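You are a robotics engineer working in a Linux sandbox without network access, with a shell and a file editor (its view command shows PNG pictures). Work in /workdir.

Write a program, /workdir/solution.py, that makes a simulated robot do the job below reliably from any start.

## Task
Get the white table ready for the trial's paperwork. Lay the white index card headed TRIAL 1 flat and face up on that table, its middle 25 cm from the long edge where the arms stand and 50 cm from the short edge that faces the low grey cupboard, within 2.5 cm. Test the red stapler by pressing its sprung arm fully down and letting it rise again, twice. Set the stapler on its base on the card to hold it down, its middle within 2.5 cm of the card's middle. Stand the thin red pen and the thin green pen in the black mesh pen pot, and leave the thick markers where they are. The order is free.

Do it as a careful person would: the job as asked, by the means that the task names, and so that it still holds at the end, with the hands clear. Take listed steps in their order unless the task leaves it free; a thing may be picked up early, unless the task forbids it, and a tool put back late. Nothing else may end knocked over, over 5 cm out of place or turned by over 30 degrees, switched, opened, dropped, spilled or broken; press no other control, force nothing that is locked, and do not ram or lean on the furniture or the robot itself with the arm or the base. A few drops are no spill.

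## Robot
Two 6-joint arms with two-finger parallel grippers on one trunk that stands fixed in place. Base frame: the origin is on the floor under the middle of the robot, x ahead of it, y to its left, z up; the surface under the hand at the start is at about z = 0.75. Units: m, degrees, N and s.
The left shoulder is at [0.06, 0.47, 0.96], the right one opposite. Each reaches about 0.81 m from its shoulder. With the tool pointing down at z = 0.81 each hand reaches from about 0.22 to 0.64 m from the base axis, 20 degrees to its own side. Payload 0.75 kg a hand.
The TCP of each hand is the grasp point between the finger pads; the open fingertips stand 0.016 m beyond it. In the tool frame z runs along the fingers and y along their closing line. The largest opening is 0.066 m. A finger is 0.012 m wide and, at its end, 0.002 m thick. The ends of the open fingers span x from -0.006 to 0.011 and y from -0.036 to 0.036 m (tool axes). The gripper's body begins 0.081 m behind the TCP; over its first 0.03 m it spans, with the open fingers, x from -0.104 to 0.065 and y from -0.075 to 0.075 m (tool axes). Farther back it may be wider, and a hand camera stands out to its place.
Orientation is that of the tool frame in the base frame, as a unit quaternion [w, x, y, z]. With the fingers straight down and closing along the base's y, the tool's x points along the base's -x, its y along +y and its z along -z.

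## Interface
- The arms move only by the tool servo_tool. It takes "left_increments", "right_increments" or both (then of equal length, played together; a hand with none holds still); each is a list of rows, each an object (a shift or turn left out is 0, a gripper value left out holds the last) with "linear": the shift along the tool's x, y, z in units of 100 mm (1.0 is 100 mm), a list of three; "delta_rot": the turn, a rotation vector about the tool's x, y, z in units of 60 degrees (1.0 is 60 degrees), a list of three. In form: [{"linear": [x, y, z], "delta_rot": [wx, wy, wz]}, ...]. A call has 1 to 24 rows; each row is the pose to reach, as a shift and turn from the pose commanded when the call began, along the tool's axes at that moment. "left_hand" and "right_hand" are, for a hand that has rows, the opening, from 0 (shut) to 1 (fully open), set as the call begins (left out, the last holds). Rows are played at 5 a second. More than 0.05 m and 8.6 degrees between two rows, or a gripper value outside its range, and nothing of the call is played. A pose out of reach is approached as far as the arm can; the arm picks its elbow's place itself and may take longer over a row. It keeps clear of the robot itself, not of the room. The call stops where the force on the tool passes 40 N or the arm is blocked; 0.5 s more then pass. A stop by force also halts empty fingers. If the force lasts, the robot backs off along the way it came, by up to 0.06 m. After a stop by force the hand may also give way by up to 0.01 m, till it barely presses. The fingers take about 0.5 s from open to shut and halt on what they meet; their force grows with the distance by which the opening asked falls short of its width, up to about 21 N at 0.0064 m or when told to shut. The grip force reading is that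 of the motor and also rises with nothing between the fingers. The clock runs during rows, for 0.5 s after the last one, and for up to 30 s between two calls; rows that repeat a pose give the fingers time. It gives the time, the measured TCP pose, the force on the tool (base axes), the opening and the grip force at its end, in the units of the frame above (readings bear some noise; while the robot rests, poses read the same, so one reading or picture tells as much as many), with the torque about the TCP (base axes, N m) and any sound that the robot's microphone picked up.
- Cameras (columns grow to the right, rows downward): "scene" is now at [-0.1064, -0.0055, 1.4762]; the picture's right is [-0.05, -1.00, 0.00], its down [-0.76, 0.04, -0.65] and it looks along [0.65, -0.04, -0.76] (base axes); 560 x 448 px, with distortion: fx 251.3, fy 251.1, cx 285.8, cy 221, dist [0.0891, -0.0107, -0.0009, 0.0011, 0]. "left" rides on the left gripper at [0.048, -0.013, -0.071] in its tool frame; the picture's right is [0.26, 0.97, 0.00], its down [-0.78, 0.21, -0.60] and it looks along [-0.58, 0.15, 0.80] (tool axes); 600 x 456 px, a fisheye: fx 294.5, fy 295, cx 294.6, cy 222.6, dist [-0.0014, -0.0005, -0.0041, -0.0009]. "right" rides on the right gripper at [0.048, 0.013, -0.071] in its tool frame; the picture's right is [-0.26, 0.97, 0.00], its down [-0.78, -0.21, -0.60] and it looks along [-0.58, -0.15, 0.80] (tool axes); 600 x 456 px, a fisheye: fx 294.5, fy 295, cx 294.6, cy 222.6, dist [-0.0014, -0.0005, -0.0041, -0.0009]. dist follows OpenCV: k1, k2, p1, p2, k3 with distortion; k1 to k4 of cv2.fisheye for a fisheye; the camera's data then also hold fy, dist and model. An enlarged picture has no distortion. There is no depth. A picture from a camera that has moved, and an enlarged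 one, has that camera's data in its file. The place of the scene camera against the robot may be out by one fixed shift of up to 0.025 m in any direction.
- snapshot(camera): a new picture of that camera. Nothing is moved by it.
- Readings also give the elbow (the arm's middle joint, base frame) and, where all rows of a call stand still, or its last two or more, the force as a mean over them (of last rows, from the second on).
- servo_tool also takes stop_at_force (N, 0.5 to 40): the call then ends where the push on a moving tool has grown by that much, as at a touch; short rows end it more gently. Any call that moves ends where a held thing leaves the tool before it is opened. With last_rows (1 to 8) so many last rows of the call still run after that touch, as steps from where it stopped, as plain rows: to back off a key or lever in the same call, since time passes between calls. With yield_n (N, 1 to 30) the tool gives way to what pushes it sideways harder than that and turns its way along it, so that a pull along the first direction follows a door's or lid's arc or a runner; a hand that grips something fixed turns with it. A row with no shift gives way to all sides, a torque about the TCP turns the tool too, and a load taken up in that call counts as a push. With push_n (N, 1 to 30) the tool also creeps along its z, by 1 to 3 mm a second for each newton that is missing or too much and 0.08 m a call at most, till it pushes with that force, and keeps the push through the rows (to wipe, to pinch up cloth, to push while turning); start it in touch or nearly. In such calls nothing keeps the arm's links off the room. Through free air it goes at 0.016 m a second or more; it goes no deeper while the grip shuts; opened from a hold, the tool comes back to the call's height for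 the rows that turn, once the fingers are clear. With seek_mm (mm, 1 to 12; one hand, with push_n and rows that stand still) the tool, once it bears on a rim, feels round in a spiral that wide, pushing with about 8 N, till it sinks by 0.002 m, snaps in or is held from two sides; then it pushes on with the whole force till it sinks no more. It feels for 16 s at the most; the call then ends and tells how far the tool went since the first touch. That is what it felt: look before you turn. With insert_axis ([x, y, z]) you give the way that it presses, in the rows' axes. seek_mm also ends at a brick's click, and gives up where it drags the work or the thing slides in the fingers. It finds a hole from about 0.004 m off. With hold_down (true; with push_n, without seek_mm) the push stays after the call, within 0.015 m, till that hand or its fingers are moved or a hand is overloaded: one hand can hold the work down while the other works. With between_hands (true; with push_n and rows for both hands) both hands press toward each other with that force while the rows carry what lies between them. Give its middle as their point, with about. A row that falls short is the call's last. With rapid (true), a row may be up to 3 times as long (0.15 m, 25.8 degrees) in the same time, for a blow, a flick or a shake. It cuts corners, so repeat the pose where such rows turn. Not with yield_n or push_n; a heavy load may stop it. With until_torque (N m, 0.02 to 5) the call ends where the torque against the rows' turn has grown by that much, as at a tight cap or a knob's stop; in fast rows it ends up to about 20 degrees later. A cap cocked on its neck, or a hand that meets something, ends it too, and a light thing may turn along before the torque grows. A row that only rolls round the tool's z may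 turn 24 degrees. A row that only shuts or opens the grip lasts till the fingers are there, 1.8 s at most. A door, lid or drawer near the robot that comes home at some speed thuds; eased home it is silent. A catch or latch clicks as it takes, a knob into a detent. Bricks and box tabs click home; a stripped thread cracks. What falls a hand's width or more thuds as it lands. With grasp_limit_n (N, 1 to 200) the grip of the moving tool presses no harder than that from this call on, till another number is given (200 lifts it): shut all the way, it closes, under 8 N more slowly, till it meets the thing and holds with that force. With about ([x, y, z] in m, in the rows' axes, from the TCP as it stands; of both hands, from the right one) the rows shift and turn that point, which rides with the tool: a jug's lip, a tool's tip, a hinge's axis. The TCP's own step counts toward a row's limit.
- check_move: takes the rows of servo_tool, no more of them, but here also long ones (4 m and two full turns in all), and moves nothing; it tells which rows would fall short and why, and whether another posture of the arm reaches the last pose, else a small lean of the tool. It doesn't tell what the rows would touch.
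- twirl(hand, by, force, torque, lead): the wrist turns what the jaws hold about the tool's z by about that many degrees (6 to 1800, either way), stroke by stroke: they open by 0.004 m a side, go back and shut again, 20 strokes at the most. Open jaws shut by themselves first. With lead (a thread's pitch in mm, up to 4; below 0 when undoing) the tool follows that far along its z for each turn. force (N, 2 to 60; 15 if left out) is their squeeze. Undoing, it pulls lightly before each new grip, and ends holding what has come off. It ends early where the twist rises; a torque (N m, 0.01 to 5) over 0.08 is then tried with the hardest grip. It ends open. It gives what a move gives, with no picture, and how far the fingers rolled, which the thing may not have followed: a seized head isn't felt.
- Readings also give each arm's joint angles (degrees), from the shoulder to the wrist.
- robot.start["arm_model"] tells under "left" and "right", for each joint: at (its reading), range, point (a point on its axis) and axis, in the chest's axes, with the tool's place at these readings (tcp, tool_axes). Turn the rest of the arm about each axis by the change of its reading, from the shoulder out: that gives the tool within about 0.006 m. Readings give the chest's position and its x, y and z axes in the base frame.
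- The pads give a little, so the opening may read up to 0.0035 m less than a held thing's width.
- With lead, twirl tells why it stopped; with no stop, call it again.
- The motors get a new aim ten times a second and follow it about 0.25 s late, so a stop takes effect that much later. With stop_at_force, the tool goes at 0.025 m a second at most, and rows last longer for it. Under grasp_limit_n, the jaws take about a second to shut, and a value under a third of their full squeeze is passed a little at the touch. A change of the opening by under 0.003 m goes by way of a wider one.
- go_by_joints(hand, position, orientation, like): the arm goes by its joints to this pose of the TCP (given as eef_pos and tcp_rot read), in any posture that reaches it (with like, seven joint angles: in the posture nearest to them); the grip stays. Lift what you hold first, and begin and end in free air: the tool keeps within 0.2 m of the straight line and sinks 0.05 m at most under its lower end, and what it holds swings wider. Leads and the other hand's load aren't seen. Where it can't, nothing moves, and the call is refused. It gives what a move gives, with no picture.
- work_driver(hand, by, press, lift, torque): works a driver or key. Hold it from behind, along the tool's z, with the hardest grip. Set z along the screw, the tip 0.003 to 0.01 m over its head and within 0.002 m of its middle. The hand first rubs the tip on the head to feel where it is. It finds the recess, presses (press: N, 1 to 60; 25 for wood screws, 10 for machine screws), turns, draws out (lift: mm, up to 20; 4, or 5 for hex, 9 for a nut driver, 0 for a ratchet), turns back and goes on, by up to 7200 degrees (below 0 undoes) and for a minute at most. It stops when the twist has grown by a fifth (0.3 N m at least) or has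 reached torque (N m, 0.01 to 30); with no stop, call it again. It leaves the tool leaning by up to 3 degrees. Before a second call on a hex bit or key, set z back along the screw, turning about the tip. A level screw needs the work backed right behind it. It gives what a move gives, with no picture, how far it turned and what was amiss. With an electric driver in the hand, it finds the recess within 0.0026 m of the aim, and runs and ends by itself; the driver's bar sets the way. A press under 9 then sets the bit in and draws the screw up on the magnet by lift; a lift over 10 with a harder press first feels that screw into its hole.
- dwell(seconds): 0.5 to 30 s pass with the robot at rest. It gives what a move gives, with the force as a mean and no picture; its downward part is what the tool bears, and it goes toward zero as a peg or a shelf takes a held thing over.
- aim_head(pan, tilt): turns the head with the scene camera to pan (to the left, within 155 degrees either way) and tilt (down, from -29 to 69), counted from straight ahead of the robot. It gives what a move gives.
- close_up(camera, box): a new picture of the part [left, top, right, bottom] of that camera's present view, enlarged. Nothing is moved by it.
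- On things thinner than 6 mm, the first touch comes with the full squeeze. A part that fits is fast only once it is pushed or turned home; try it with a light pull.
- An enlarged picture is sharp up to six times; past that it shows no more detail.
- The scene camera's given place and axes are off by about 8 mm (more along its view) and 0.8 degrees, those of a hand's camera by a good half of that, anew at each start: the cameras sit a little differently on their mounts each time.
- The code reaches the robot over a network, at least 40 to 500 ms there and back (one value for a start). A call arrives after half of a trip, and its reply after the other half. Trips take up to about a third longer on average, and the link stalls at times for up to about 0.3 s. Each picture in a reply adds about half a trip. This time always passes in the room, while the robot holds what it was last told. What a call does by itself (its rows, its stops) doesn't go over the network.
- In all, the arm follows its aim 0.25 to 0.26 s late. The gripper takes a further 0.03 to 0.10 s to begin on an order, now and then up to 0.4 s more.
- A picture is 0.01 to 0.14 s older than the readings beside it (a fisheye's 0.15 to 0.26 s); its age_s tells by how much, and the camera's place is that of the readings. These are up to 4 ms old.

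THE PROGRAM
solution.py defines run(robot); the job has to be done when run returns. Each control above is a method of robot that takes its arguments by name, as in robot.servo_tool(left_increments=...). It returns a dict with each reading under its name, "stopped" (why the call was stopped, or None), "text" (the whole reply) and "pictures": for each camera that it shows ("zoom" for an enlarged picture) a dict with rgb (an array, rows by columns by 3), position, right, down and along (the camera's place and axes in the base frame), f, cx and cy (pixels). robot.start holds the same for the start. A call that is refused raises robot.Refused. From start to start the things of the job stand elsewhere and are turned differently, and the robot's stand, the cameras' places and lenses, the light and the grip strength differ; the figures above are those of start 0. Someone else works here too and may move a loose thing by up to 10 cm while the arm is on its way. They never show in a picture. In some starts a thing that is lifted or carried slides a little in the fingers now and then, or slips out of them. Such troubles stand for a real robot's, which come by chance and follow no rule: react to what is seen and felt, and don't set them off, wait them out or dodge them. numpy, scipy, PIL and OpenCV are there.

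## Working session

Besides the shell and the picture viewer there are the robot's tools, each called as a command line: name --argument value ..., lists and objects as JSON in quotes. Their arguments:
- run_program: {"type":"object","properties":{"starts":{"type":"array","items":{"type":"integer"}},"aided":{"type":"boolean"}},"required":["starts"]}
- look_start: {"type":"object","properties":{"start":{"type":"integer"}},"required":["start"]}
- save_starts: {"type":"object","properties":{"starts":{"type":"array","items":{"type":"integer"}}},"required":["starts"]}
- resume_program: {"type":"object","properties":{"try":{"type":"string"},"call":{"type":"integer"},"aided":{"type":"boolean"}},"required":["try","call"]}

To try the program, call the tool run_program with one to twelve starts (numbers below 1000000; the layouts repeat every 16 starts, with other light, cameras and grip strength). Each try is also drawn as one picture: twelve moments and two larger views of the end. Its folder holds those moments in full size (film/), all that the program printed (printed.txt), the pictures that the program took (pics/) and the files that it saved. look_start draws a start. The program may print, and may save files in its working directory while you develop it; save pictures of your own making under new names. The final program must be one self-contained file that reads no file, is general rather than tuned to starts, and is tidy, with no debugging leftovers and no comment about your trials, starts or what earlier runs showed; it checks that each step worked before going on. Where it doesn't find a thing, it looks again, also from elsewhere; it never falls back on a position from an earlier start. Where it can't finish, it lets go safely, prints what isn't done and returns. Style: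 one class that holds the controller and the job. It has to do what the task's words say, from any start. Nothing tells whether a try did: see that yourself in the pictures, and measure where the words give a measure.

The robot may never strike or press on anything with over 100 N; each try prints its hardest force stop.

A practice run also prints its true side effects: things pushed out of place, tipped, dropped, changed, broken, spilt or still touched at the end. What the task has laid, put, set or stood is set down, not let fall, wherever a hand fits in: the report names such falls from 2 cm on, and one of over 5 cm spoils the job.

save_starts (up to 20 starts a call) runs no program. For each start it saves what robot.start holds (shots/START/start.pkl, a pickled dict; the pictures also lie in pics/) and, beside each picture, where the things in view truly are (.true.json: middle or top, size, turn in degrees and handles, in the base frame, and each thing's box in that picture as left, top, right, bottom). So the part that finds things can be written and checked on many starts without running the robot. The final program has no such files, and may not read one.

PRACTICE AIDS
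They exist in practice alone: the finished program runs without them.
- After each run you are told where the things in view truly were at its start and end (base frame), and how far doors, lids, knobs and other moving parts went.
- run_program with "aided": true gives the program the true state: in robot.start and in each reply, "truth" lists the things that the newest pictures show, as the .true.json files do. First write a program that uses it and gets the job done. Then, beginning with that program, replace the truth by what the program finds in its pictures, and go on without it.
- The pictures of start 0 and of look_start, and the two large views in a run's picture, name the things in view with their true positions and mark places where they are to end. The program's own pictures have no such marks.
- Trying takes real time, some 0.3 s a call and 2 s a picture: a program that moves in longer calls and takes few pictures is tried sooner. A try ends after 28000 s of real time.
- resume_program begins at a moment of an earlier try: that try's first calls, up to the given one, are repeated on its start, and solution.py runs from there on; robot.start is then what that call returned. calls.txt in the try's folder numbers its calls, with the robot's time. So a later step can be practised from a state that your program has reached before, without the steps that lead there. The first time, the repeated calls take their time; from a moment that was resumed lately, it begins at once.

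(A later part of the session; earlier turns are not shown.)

run_program --starts '[112,113,114,115,116,117,118,119,120,121,122,125]'

```text
start 112: the program ran to its end; ended at 391 s after 259 calls; force stops 0; side effects: none; picture: runs/026_start112/film.png
truly, at the start (base frame, m): trial card middle [0.268, 0.23, 0.751], turned 90.0 degrees; work table top [0.43, 0.31, 0.75], turned 0.0 degrees; stapler arm middle [0.517, -0.121, 0.791], turned to -0.0 degrees (shut 0.0, open 9.0); stapler middle [0.516, -0.121, 0.766], turned 0.0 degrees; pen middle [0.523, 0.147, 0.755], turned -104.0 degrees; pen pot middle [0.412, 0.42, 0.799], turned 66.0 degrees; pen middle [0.286, -0.001, 0.755], turned -71.0 degrees
truly, at the end (base frame, m): trial card middle [0.413, 0.006, 0.751], turned 87.0 degrees; work table top [0.43, 0.31, 0.75], turned 0.0 degrees; stapler arm middle [0.411, 0.007, 0.793], turned to -0.0 degrees (shut 0.0, open 9.0); stapler middle [0.41, 0.007, 0.768], turned -3.0 degrees; pen middle [0.414, 0.425, 0.812], turned -118.0 degrees; pen pot middle [0.412, 0.42, 0.799], turned 66.0 degrees; pen middle [0.423, 0.418, 0.814], turned -122.0 degrees; kitchen scale tare button middle [0.494, -0.425, 0.769], slid to -0.0 (shut 0.0, open 0.002)
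truly, parts that move: stapler arm turns from 0 (shut) to 9 (open) degrees: -0 at the start, -0 to 9 on the way, -0 at the end; kitchen scale tare button slides from 0 (shut) to 2 (open) mm: -0 at the start, -0 to -0 on the way, -0 at the end

start 113: the program ran to its end; ended at 377 s after 279 calls; force stops 0; side effects: none; picture: runs/026_start113/film.png
truly, at the start (base frame, m): trial card middle [0.271, 0.349, 0.751], turned 90.0 degrees; work table top [0.48, 0.36, 0.75], turned 0.0 degrees; stapler arm middle [0.573, -0.077, 0.791], turned to -0.0 degrees (shut 0.0, open 9.0); stapler middle [0.572, -0.077, 0.766], turned 0.0 degrees; pen middle [0.61, 0.138, 0.755], turned 127.0 degrees; pen pot middle [0.612, 0.358, 0.799], turned 31.0 degrees; pen middle [0.32, 0.014, 0.755], turned 60.0 degrees; block middle [0.643, 0.572, 0.802], turned 0.0 degrees
truly, at the end (base frame, m): trial card middle [0.465, 0.054, 0.751], turned 85.0 degrees; work table top [0.48, 0.36, 0.75], turned 0.0 degrees; stapler arm middle [0.464, 0.053, 0.793], turned to -0.0 degrees (shut 0.0, open 9.0); stapler middle [0.463, 0.052, 0.768], turned 15.0 degrees; pen middle [0.616, 0.352, 0.814], turned -25.0 degrees; pen pot middle [0.612, 0.358, 0.799], turned 31.0 degrees; pen middle [0.637, 0.353, 0.824], turned -27.0 degrees
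truly, parts that move: stapler arm turns from 0 (shut) to 9 (open) degrees: -0 at the start, -0 to 9 on the way, -0 at the end; kitchen scale tare button slides from 0 (shut) to 2 (open) mm: -0 at the start, -0 to -0 on the way, -0 at the end
Looking again: the card has been moved

start 114: the program ran to its end; ended at 448 s after 313 calls; force stops 0; side effects: none; picture: runs/026_start114/film.png
truly, at the start (base frame, m): trial card middle [0.3, 0.178, 0.751], turned 90.0 degrees; work table top [0.38, 0.31, 0.75], turned 0.0 degrees; stapler arm middle [0.53, -0.043, 0.791], turned to -0.0 degrees (shut 0.0, open 9.0); stapler middle [0.529, -0.043, 0.766], turned 0.0 degrees; pen middle [0.461, 0.202, 0.755], turned 26.0 degrees; pen pot middle [0.42, 0.368, 0.799], turned 148.0 degrees; pen middle [0.302, -0.235, 0.755], turned 56.0 degrees; kitchen scale middle [0.53, -0.37, 0.759], turned -90.0 degrees; block middle [0.543, 0.517, 0.802], turned 0.0 degrees; kitchen scale tare button middle [0.444, -0.425, 0.769], slid to -0.0 (shut 0.0, open 0.002)
truly, at the end (base frame, m): trial card middle [0.37, 0.005, 0.751], turned 90.0 degrees; work table top [0.38, 0.31, 0.75], turned 0.0 degrees; stapler arm middle [0.366, 0.005, 0.793], turned to -0.0 degrees (shut 0.0, open 9.0); stapler middle [0.364, 0.005, 0.768], turned -1.0 degrees; pen middle [0.418, 0.378, 0.813], turned -135.0 degrees; pen pot middle [0.42, 0.368, 0.799], turned 148.0 degrees; pen middle [0.431, 0.367, 0.813], turned 42.0 degrees; kitchen scale tare button middle [0.444, -0.425, 0.769], slid to -0.0 (shut 0.0, open 0.002); block middle [0.382, 0.69, 0.803], turned 1.0 degrees; block middle [0.543, 0.517, 0.802], turned 0.0 degrees
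truly, parts that move: stapler arm turns from 0 (shut) to 9 (open) degrees: -0 at the start, -0 to 9 on the way, -0 at the end; kitchen scale tare button slides from 0 (shut) to 2 (open) mm: -0 at the start, -0 to -0 on the way, -0 at the end
Looking again: the fingers missed the red pen

start 115: the program ran to its end; ended at 479 s after 284 calls; force stops 0; side effects: none; picture: runs/026_start115/film.png
truly, at the start (base frame, m): trial card middle [0.28, 0.14, 0.751], turned 90.0 degrees; work table top [0.43, 0.31, 0.75], turned 0.0 degrees; stapler arm middle [0.503, -0.214, 0.791], turned to -0.0 degrees (shut 0.0, open 9.0); stapler middle [0.502, -0.214, 0.766], turned 0.0 degrees; pen middle [0.396, 0.205, 0.755], turned 128.0 degrees; pen pot middle [0.572, 0.154, 0.799], turned 61.0 degrees; pen middle [0.293, -0.284, 0.755], turned -128.0 degrees
truly, at the end (base frame, m): trial card middle [0.412, 0.002, 0.751], turned 88.0 degrees; work table top [0.43, 0.31, 0.75], turned 0.0 degrees; stapler arm middle [0.416, 0.004, 0.793], turned to -0.0 degrees (shut 0.0, open 9.0); stapler middle [0.414, 0.004, 0.768], turned -2.0 degrees; pen middle [0.551, 0.159, 0.822], turned -17.0 degrees; pen pot middle [0.572, 0.154, 0.799], turned 61.0 degrees; pen middle [0.565, 0.135, 0.821], turned 47.0 degrees; block middle [0.432, 0.622, 0.803], turned 1.0 degrees; kitchen scale tare button middle [0.494, -0.425, 0.769], slid to -0.0 (shut 0.0, open 0.002)
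truly, parts that move: stapler arm turns from 0 (shut) to 9 (open) degrees: -0 at the start, -0 to 9 on the way, -0 at the end; kitchen scale tare button slides from 0 (shut) to 2 (open) mm: -0 at the start, -0 to -0 on the way, -0 at the end

start 116: the program ran to its end; ended at 428 s after 319 calls; force stops 0; side effects: none; picture: runs/026_start116/film.png
truly, at the start (base frame, m): trial card middle [0.237, 0.07, 0.751], turned 90.0 degrees; work table top [0.43, 0.31, 0.75], turned 0.0 degrees; stapler arm middle [0.505, -0.095, 0.791], turned to -0.0 degrees (shut 0.0, open 9.0); stapler middle [0.504, -0.095, 0.766], turned 0.0 degrees; pen middle [0.526, 0.249, 0.755], turned -175.0 degrees; pen pot middle [0.56, 0.154, 0.799], turned -1.0 degrees; pen middle [0.357, -0.154, 0.755], turned 54.0 degrees
truly, at the end (base frame, m): trial card middle [0.42, 0.001, 0.751], turned 92.0 degrees; work table top [0.43, 0.31, 0.75], turned 0.0 degrees; stapler arm middle [0.424, 0.003, 0.793], turned to -0.0 degrees (shut 0.0, open 9.0); stapler middle [0.423, 0.003, 0.768], turned 3.0 degrees; pen middle [0.533, 0.151, 0.824], turned -170.0 degrees; pen pot middle [0.56, 0.154, 0.799], turned -1.0 degrees; pen middle [0.563, 0.146, 0.813], turned -102.0 degrees; block middle [0.432, 0.627, 0.803], turned 1.0 degrees
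truly, parts that move: stapler arm turns from 0 (shut) to 9 (open) degrees: -0 at the start, -0 to 9 on the way, -0 at the end; kitchen scale tare button slides from 0 (shut) to 2 (open) mm: -0 at the start, -0 to -0 on the way, -0 at the end

start 117: the program ran to its end; ended at 385 s after 268 calls; force stops 0; side effects: none; picture: runs/026_start117/film.png
truly, at the start (base frame, m): trial card middle [0.334, 0.101, 0.751], turned 90.0 degrees; work table top [0.43, 0.31, 0.75], turned 0.0 degrees; stapler arm middle [0.631, -0.137, 0.791], turned to -0.0 degrees (shut 0.0, open 9.0); stapler middle [0.63, -0.137, 0.766], turned 0.0 degrees; pen middle [0.616, 0.185, 0.755], turned 156.0 degrees; pen pot middle [0.619, 0.292, 0.799], turned 134.0 degrees; pen middle [0.233, -0.117, 0.755], turned 79.0 degrees
truly, at the end (base frame, m): trial card middle [0.417, 0.0, 0.751], turned 90.0 degrees; work table top [0.43, 0.31, 0.75], turned 0.0 degrees; stapler arm middle [0.415, 0.001, 0.793], turned to -0.0 degrees (shut 0.0, open 9.0); stapler middle [0.414, 0.001, 0.768], turned 0.0 degrees; pen middle [0.605, 0.31, 0.823], turned 112.0 degrees; pen pot middle [0.619, 0.292, 0.799], turned 134.0 degrees; pen middle [0.613, 0.293, 0.813], turned 21.0 degrees; block middle [0.432, 0.609, 0.803], turned 1.0 degrees; kitchen scale tare button middle [0.494, -0.425, 0.769], slid to -0.0 (shut 0.0, open 0.002)
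truly, parts that move: stapler arm turns from 0 (shut) to 9 (open) degrees: -0 at the start, -0 to 9 on the way, -0 at the end; kitchen scale tare button slides from 0 (shut) to 2 (open) mm: -0 at the start, -0 to -0 on the way, -0 at the end
Looking again: the green pen slipped out of the fingers
Looking again: stopped (left hand): the held thing left the tool; the commanded pose is now the measured one

start 118: the program ran to its end; ended at 405 s after 266 calls; force stops 0; side effects: none; picture: runs/026_start118/film.png
truly, at the start (base frame, m): trial card middle [0.259, 0.16, 0.751], turned 90.0 degrees; work table top [0.43, 0.31, 0.75], turned 0.0 degrees; stapler arm middle [0.457, -0.145, 0.791], turned to -0.0 degrees (shut 0.0, open 9.0); stapler middle [0.456, -0.145, 0.766], turned 0.0 degrees; pen middle [0.566, 0.124, 0.755], turned 108.0 degrees; pen pot middle [0.581, 0.403, 0.799], turned 116.0 degrees; pen middle [0.306, -0.019, 0.755], turned 64.0 degrees; kitchen scale tare button middle [0.494, -0.425, 0.769], slid to -0.0 (shut 0.0, open 0.002); kitchen scale middle [0.58, -0.37, 0.759], turned -90.0 degrees
truly, at the end (base frame, m): trial card middle [0.416, 0.0, 0.751], turned 99.0 degrees; work table top [0.43, 0.31, 0.75], turned 0.0 degrees; stapler arm middle [0.418, 0.007, 0.793], turned to -0.0 degrees (shut 0.0, open 9.0); stapler middle [0.417, 0.007, 0.768], turned 9.0 degrees; pen middle [0.565, 0.417, 0.822], turned 139.0 degrees; pen pot middle [0.581, 0.403, 0.799], turned 116.0 degrees; pen middle [0.593, 0.418, 0.82], turned 80.0 degrees; kitchen scale tare button middle [0.494, -0.425, 0.769], slid to -0.0 (shut 0.0, open 0.002); block middle [0.432, 0.698, 0.803], turned 1.0 degrees
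truly, parts that move: stapler arm turns from 0 (shut) to 9 (open) degrees: -0 at the start, -0 to 9 on the way, -0 at the end; kitchen scale tare button slides from 0 (shut) to 2 (open) mm: -0 at the start, -0 to -0 on the way, -0 at the end
Looking again: the card has been moved

start 119: the program ran to its end; ended at 428 s after 323 calls; force stops 0; side effects: none; picture: runs/026_start119/film.png
truly, at the start (base frame, m): trial card middle [0.26, 0.218, 0.751], turned 90.0 degrees; work table top [0.48, 0.31, 0.75], turned 0.0 degrees; stapler arm middle [0.433, -0.112, 0.791], turned to -0.0 degrees (shut 0.0, open 9.0); stapler middle [0.432, -0.112, 0.766], turned 0.0 degrees; pen middle [0.4, 0.25, 0.755], turned -46.0 degrees; pen pot middle [0.401, 0.385, 0.799], turned 17.0 degrees; pen middle [0.281, -0.258, 0.755], turned 32.0 degrees; block middle [0.569, 0.485, 0.802], turned 0.0 degrees
truly, at the end (base frame, m): trial card middle [0.47, -0.004, 0.751], turned 88.0 degrees; work table top [0.48, 0.31, 0.75], turned 0.0 degrees; stapler arm middle [0.468, -0.003, 0.793], turned to -0.0 degrees (shut 0.0, open 9.0); stapler middle [0.467, -0.003, 0.768], turned -4.0 degrees; pen middle [0.414, 0.37, 0.82], turned -33.0 degrees; pen pot middle [0.401, 0.385, 0.799], turned 17.0 degrees; pen middle [0.401, 0.411, 0.824], turned 106.0 degrees; block middle [0.408, 0.657, 0.803], turned 1.0 degrees
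truly, parts that move: stapler arm turns from 0 (shut) to 9 (open) degrees: -0 at the start, -0 to 9 on the way, -0 at the end; kitchen scale tare button slides from 0 (shut) to 2 (open) mm: -0 at the start, -0 to -0 on the way, -0 at the end

start 120: the program ran to its end; ended at 373 s after 240 calls; force stops 0; side effects: none; picture: runs/026_start120/film.png
truly, at the start (base frame, m): trial card middle [0.372, 0.067, 0.751], turned 90.0 degrees; work table top [0.38, 0.31, 0.75], turned 0.0 degrees; stapler arm middle [0.52, -0.216, 0.791], turned to -0.0 degrees (shut 0.0, open 9.0); stapler middle [0.519, -0.216, 0.766], turned 0.0 degrees; pen middle [0.549, 0.09, 0.755], turned -84.0 degrees; pen pot middle [0.466, 0.242, 0.799], turned -3.0 degrees; pen middle [0.37, -0.148, 0.755], turned -104.0 degrees; block middle [0.543, 0.391, 0.802], turned 0.0 degrees
truly, at the end (base frame, m): trial card middle [0.372, 0.004, 0.751], turned 89.0 degrees; work table top [0.38, 0.31, 0.75], turned 0.0 degrees; stapler arm middle [0.372, 0.007, 0.793], turned to -0.0 degrees (shut 0.0, open 9.0); stapler middle [0.37, 0.007, 0.768], turned 1.0 degrees; pen middle [0.468, 0.237, 0.813], turned 136.0 degrees; pen pot middle [0.466, 0.242, 0.799], turned -3.0 degrees; pen middle [0.464, 0.249, 0.813], turned -11.0 degrees; block middle [0.382, 0.563, 0.803], turned 1.0 degrees; kitchen scale tare button middle [0.444, -0.425, 0.769], slid to -0.0 (shut 0.0, open 0.002); block middle [0.38, 0.719, 0.804], turned 3.0 degrees
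truly, parts that move: stapler arm turns from 0 (shut) to 9 (open) degrees: -0 at the start, -0 to 9 on the way, -0 at the end; kitchen scale tare button slides from 0 (shut) to 2 (open) mm: -0 at the start, -0 to -0 on the way, -0 at the end

start 121: the program ran to its end; ended at 508 s after 294 calls; force stops 0; side effects: none; picture: runs/026_start121/film.png
truly, at the start (base frame, m): trial card middle [0.383, 0.019, 0.751], turned 90.0 degrees; work table top [0.48, 0.36, 0.75], turned 0.0 degrees; stapler arm middle [0.544, -0.079, 0.791], turned to -0.0 degrees (shut 0.0, open 9.0); stapler middle [0.543, -0.079, 0.766], turned 0.0 degrees; pen middle [0.433, 0.192, 0.755], turned 21.0 degrees; pen pot middle [0.614, 0.314, 0.799], turned 65.0 degrees; pen middle [0.27, -0.131, 0.755], turned -74.0 degrees
truly, at the end (base frame, m): trial card middle [0.472, 0.045, 0.751], turned 91.0 degrees; work table top [0.48, 0.36, 0.75], turned 0.0 degrees; stapler arm middle [0.469, 0.047, 0.793], turned to -0.0 degrees (shut 0.0, open 9.0); stapler middle [0.468, 0.046, 0.768], turned 20.0 degrees; pen middle [0.608, 0.313, 0.812], turned -27.0 degrees; pen pot middle [0.614, 0.314, 0.799], turned 65.0 degrees; pen middle [0.621, 0.308, 0.813], turned 78.0 degrees
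truly, parts that move: stapler arm turns from 0 (shut) to 9 (open) degrees: -0 at the start, -0 to 9 on the way, -0 at the end; kitchen scale tare button slides from 0 (shut) to 2 (open) mm: -0 at the start, -0 to -0 on the way, -0 at the end

start 122: the program ran to its end; ended at 598 s after 331 calls; force stops 0; side effects: none; picture: runs/026_start122/film.png
truly, at the start (base frame, m): trial card middle [0.215, 0.154, 0.751], turned 90.0 degrees; work table top [0.43, 0.26, 0.75], turned 0.0 degrees; stapler arm middle [0.421, -0.179, 0.791], turned to -0.0 degrees (shut 0.0, open 9.0); stapler middle [0.42, -0.179, 0.766], turned 0.0 degrees; pen middle [0.351, 0.143, 0.755], turned 149.0 degrees; pen pot middle [0.548, 0.244, 0.799], turned 77.0 degrees; pen middle [0.292, -0.289, 0.755], turned 128.0 degrees
truly, at the end (base frame, m): trial card middle [0.418, -0.048, 0.751], turned 90.0 degrees; work table top [0.43, 0.26, 0.75], turned 0.0 degrees; stapler arm middle [0.42, -0.044, 0.793], turned to -0.0 degrees (shut 0.0, open 9.0); stapler middle [0.419, -0.045, 0.768], turned 1.0 degrees; pen middle [0.543, 0.242, 0.813], turned -9.0 degrees; pen pot middle [0.548, 0.244, 0.799], turned 77.0 degrees; pen middle [0.53, 0.255, 0.821], turned 177.0 degrees; block middle [0.398, 0.607, 0.803], turned 1.0 degrees; kitchen scale tare button middle [0.494, -0.475, 0.769], slid to -0.0 (shut 0.0, open 0.002)
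truly, parts that move: stapler arm turns from 0 (shut) to 9 (open) degrees: -0 at the start, -0 to 9 on the way, -0 at the end; kitchen scale tare button slides from 0 (shut) to 2 (open) mm: -0 at the start, -0 to -0 on the way, -0 at the end

start 125: the program ran to its end; ended at 435 s after 266 calls; force stops 0; side effects: none; picture: runs/026_start125/film.png
truly, at the start (base frame, m): trial card middle [0.35, 0.075, 0.751], turned 90.0 degrees; work table top [0.43, 0.26, 0.75], turned 0.0 degrees; stapler arm middle [0.492, -0.156, 0.791], turned to -0.0 degrees (shut 0.0, open 9.0); stapler middle [0.491, -0.156, 0.766], turned 0.0 degrees; pen middle [0.53, -0.047, 0.755], turned -99.0 degrees; pen pot middle [0.601, 0.156, 0.799], turned 56.0 degrees; pen middle [0.33, -0.238, 0.755], turned 41.0 degrees
truly, at the end (base frame, m): trial card middle [0.417, -0.046, 0.751], turned 90.0 degrees; work table top [0.43, 0.26, 0.75], turned 0.0 degrees; stapler arm middle [0.414, -0.047, 0.793], turned to -0.0 degrees (shut 0.0, open 9.0); stapler middle [0.413, -0.047, 0.768], turned 0.0 degrees; pen middle [0.593, 0.157, 0.813], turned -61.0 degrees; pen pot middle [0.601, 0.155, 0.799], turned 57.0 degrees; pen middle [0.599, 0.176, 0.82], turned -38.0 degrees; block middle [0.432, 0.578, 0.803], turned 1.0 degrees; kitchen scale tare button middle [0.494, -0.475, 0.769], slid to -0.0 (shut 0.0, open 0.002)
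truly, parts that move: stapler arm turns from 0 (shut) to 9 (open) degrees: -0 at the start, -0 to 9 on the way, -0 at the end; kitchen scale tare button slides from 0 (shut) to 2 (open) mm: -0 at the start, -0 to -0 on the way, -0 at the end
```

```bash
cd /workdir && cmp solution.py /tmp/final_v2.py && echo same && python3 -c "import ast;t=ast.parse(open('solution.py').read());print([ (type(n).__name__, getattr(n,'name',None)) for n in t.body if isinstance(n,(ast.ClassDef,ast.FunctionDef))])" && wc -l solution.py && grep -nE "open\(|truth|imwrite|\.save\(|pickle|DEBUG|debug|start [0-9]" solution.py; ls runs | tail -14
```

```text
same
[('FunctionDef', 'turn'), ('FunctionDef', 'about_y'), ('FunctionDef', 'about_z'), ('FunctionDef', 'heading'), ('FunctionDef', 'bearing'), ('FunctionDef', 'wrapped'), ('FunctionDef', 'askew'), ('FunctionDef', 'apart'), ('FunctionDef', 'at_height'), ('FunctionDef', 'grid'), ('FunctionDef', 'placed'), ('FunctionDef', 'seen_from'), ('FunctionDef', 'gap_between'), ('FunctionDef', 'tool_axes'), ('FunctionDef', 'between'), ('FunctionDef', 'shifted'), ('FunctionDef', 'tips_at'), ('FunctionDef', 'tips_of'), ('FunctionDef', 'wrist_of'), ('FunctionDef', 'pose_of'), ('FunctionDef', 'postures'), ('FunctionDef', 'nearest_posture'), ('FunctionDef', 'read_posture'), ('FunctionDef', 'true_pose'), ('FunctionDef', 'project'), ('FunctionDef', 'morph'), ('FunctionDef', 'blurred'), ('FunctionDef', 'cells_of'), ('FunctionDef', 'points_of'), ('FunctionDef', 'sample'), ('FunctionDef', 'blobs'), ('FunctionDef', 'main_axis'), ('FunctionDef', 'climb'), ('ClassDef', 'TableSetter'), ('FunctionDef', 'run')]
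1431 solution.py
024_start91
025_start106
026_start112
026_start113
026_start114
026_start115
026_start116
026_start117
026_start118
026_start119
026_start120
026_start121
026_start122
026_start125
```

```bash
cd /workdir && ls runs/026_start117; for d in runs/026_*; do echo "== $d"; cat $d/printed.txt | tail -12; done
```

```text
calls.txt
film
film.png
pics
printed.txt
solution.py
== runs/026_start112
== runs/026_start113
Looking again: the card has been moved
== runs/026_start114
Looking again: the fingers missed the red pen
== runs/026_start115
== runs/026_start116
== runs/026_start117
Looking again: the green pen slipped out of the fingers
Looking again: stopped (left hand): the held thing left the tool; the commanded pose is now the measured one
== runs/026_start118
Looking again: the card has been moved
== runs/026_start119
== runs/026_start120
== runs/026_start121
== runs/026_start122
== runs/026_start125
```

View /workdir/runs/026_start117/film.png

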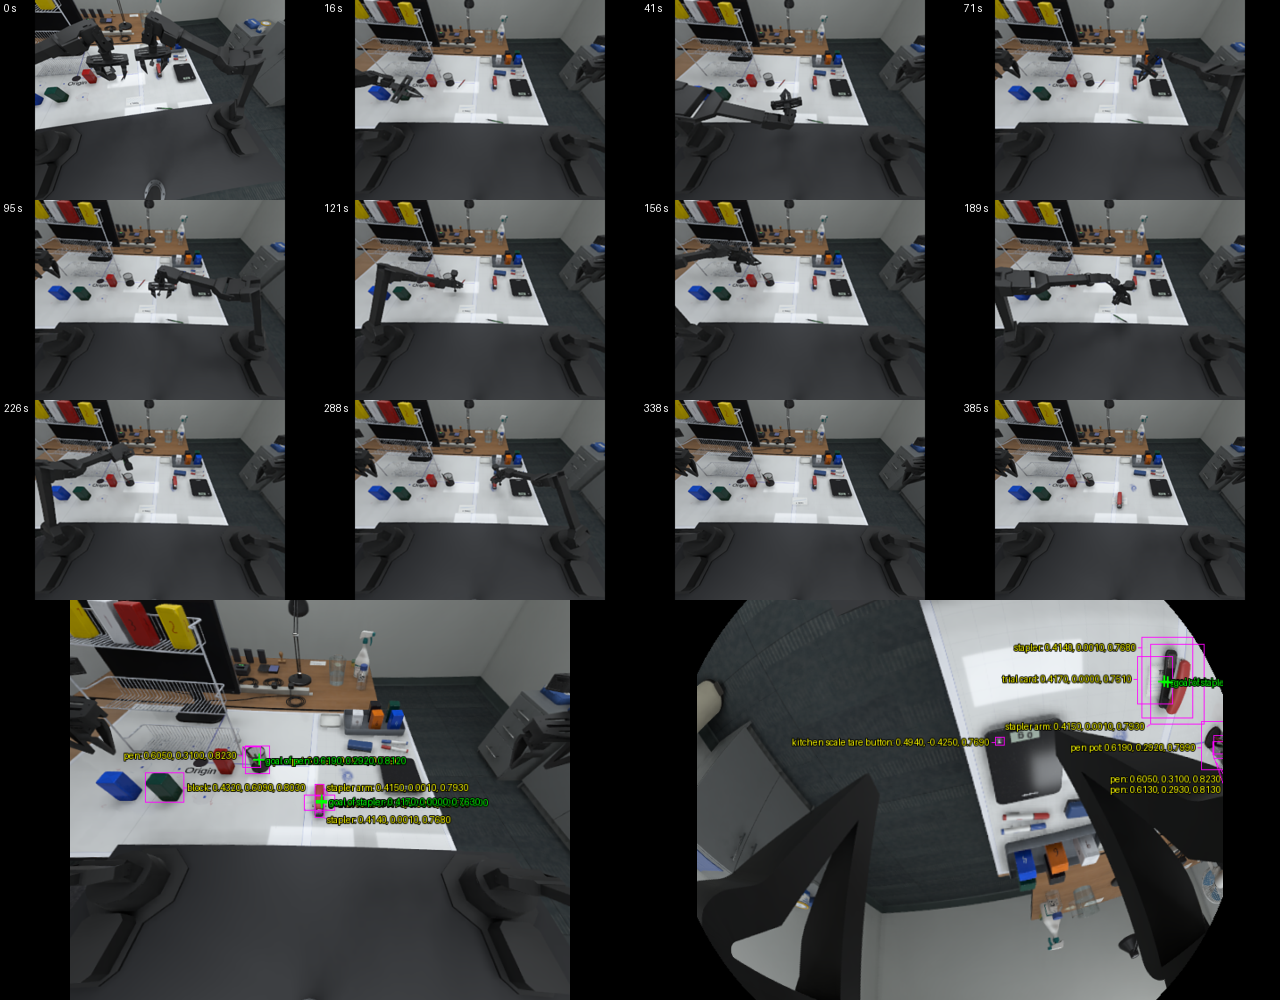

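```bash
cd /workdir && cmp solution.py runs/026_start117/solution.py && echo "same as the file last run"
```

```text
same as the file last run
```

```bash
cd /workdir && wc -l runs/026_start117/calls.txt && cut -c1-190 runs/026_start117/calls.txt | sed -n 60,190p; grep -n "slipped out\|Looking again" -B8 -A6 solution.py | head -90
```

```text
267 runs/026_start117/calls.txt
60 78.2 s go_by_joints
61 79.6 s servo_tool
62 79.8 s close_up
63 82.0 s go_by_joints
64 83.5 s servo_tool
65 83.6 s close_up
66 87.6 s go_by_joints
67 89.0 s servo_tool
68 89.2 s close_up
69 91.8 s go_by_joints
70 93.2 s servo_tool
71 93.4 s close_up
72 95.4 s servo_tool
73 95.6 s close_up
74 97.0 s go_by_joints
75 99.1 s servo_tool
76 99.3 s close_up
77 101.3 s servo_tool
78 101.4 s close_up
79 103.8 s go_by_joints
80 105.5 s snapshot
81 105.8 s close_up
82 106.0 s close_up
83 106.3 s close_up
84 114.5 s go_by_joints
85 116.4 s servo_tool
86 116.6 s close_up
87 118.1 s servo_tool
88 119.8 s servo_tool
89 120.9 s servo_tool
90 122.0 s servo_tool
91 123.0 s servo_tool
92 124.1 s servo_tool
93 125.2 s servo_tool
94 126.2 s servo_tool
95 127.3 s servo_tool
96 128.6 s servo_tool
97 128.7 s close_up
98 130.6 s servo_tool
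99 133.6 s servo_tool
100 138.9 s servo_tool
101 140.2 s servo_tool
102 140.3 s close_up
103 140.7 s close_up
104 144.9 s servo_tool
105 145.9 s servo_tool
106 147.2 s servo_tool
107 148.2 s servo_tool
108 149.3 s servo_tool
109 150.4 s servo_tool
110 150.5 s close_up
111 152.5 s servo_tool
112 156.0 s servo_tool
113 158.3 s go_by_joints
114 158.6 s snapshot
115 158.8 s close_up
116 159.1 s close_up
117 159.3 s close_up
118 163.5 s close_up
119 169.3 s go_by_joints
120 171.2 s servo_tool
121 171.3 s close_up
122 172.9 s servo_tool
123 174.6 s servo_tool
124 175.6 s servo_tool
125 176.7 s servo_tool
126 177.8 s servo_tool
127 178.9 s servo_tool
128 180.0 s servo_tool
129 181.0 s servo_tool
130 182.1 s servo_tool
131 183.2 s servo_tool
132 184.5 s servo_tool
133 184.6 s close_up
134 186.4 s servo_tool
135 189.5 s servo_tool
136 190.4 s go_by_joints
137 192.4 s go_by_joints
138 192.6 s snapshot
139 192.8 s close_up
140 193.1 s close_up
141 193.5 s close_up
142 199.8 s close_up
143 202.8 s go_by_joints
144 204.7 s servo_tool
145 204.9 s close_up
146 206.5 s servo_tool
147 208.2 s servo_tool
148 209.2 s servo_tool
149 210.3 s servo_tool
150 211.3 s servo_tool
151 212.4 s servo_tool
152 213.7 s servo_tool
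153 214.8 s servo_tool
154 216.0 s servo_tool
155 216.2 s close_up
156 218.0 s servo_tool
157 221.1 s servo_tool
158 222.9 s go_by_joints
159 224.7 s go_by_joints
160 226.1 s servo_tool
161 226.3 s close_up
162 226.7 s close_up
163 231.0 s servo_tool
164 232.1 s servo_tool
165 233.2 s servo_tool
166 234.3 s servo_tool
167 235.4 s servo_tool
168 236.5 s servo_tool
169 237.6 s servo_tool
170 237.7 s close_up
171 239.7 s servo_tool
172 243.3 s servo_tool
173 245.5 s go_by_joints
174 245.6 s snapshot
175 245.9 s close_up
176 246.2 s close_up
177 246.4 s close_up
178 252.3 s close_up
179 254.9 s go_by_joints
180 256.6 s servo_tool
181 256.8 s close_up
182 258.5 s servo_tool
183 258.7 s close_up
184 260.9 s servo_tool
185 262.0 s servo_tool
186 263.0 s servo_tool
187 264.1 s servo_tool
188 265.2 s servo_tool
189 266.2 s servo_tool
190 267.3 s servo_tool
1102-        shape = (placed(self.things[name], PEN_SHAPE) - grasp[0]) @ grasp[1] * [1, 0, 1]
1103-        self.held = Record(name=name, hand=hand, plan=plan, shape=shape, rest=self.pose(hand), width=self.opening(hand))
1104-
1105-    def still_holds(self):
1106-        return self.opening(self.held.hand) > self.held.width / 2
1107-
1108-    def check_hold(self):
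1109-        if not self.still_holds():
1110:            raise RuntimeError(f"the {NAMES[self.held.name]} slipped out of the fingers")
1111-
1112-    def sag(self):
1113-        """How much higher the hand has to go once a thing has slid down from the soft pads to the hard tips."""
1114-        return (0.01 if self.opening(self.held.hand) > self.held.width + 0.001 else 0.0) * UP
1115-
1116-    def plan_carry(self, name, targets):
--
1414-                    break
1415-                name = min(steps, key=lambda name: tries[name] // 3)
1416-                tries[name] += 1
1417-                steps[name]()
1418-            except LookupError as trouble:
1419-                print(f"Not found: {trouble}")
1420-                tries[name] += MOST_TRIES // 2
1421-            except (RuntimeError, self.robot.Refused) as trouble:
1422:                print(f"Looking again: {trouble}")
1423-                self.failures += [self.attempt] if self.attempt else []
1424-        else:
1425-            self.give_up()
1426-        for name in self.missing_steps():
1427-            print(f"Not done: {name}")
1428-
```

```bash
cd /workdir && ls runs/026_start117/pics | grep png | tr '\n' ' '; echo; grep -il "left the tool" runs/026_*/calls.txt runs/026_*/printed.txt
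```

```text
000_left.png 000_right.png 000_scene.png 005_scene.png 006_zoom.png 009_scene.png 010_zoom.png 013_zoom.png 017_zoom.png 021_zoom.png 024_zoom.png 028_zoom.png 032_zoom.png 035_zoom.png 039_zoom.png 043_zoom.png 045_zoom.png 049_zoom.png 051_zoom.png 056_zoom.png 060_zoom.png 063_zoom.png 067_zoom.png 070_zoom.png 074_zoom.png 078_zoom.png 082_zoom.png 085_zoom.png 088_zoom.png 091_zoom.png 094_zoom.png 096_scene.png 097_zoom.png 098_zoom.png 099_zoom.png 103_zoom.png 116_zoom.png 123_zoom.png 124_zoom.png 132_zoom.png 137_scene.png 138_zoom.png 139_zoom.png 140_zoom.png 141_zoom.png 145_zoom.png 158_zoom.png 164_scene.png 165_zoom.png 166_zoom.png 167_zoom.png 168_zoom.png 172_zoom.png 183_zoom.png 190_zoom.png 191_zoom.png 199_zoom.png 204_scene.png 205_zoom.png 206_zoom.png 207_zoom.png 208_zoom.png 211_zoom.png 213_zoom.png 245_zoom.png 246_scene.png 247_zoom.png 248_zoom.png 249_zoom.png 250_zoom.png 253_zoom.png 263_zoom.png 274_scene.png 275_zoom.png 276_zoom.png 277_zoom.png 278_zoom.png 281_zoom.png 282_right.png 284_zoom.png 287_zoom.png 300_scene.png 301_zoom.png 302_zoom.png 303_zoom.png 304_zoom.png 
runs/026_start117/printed.txt
```

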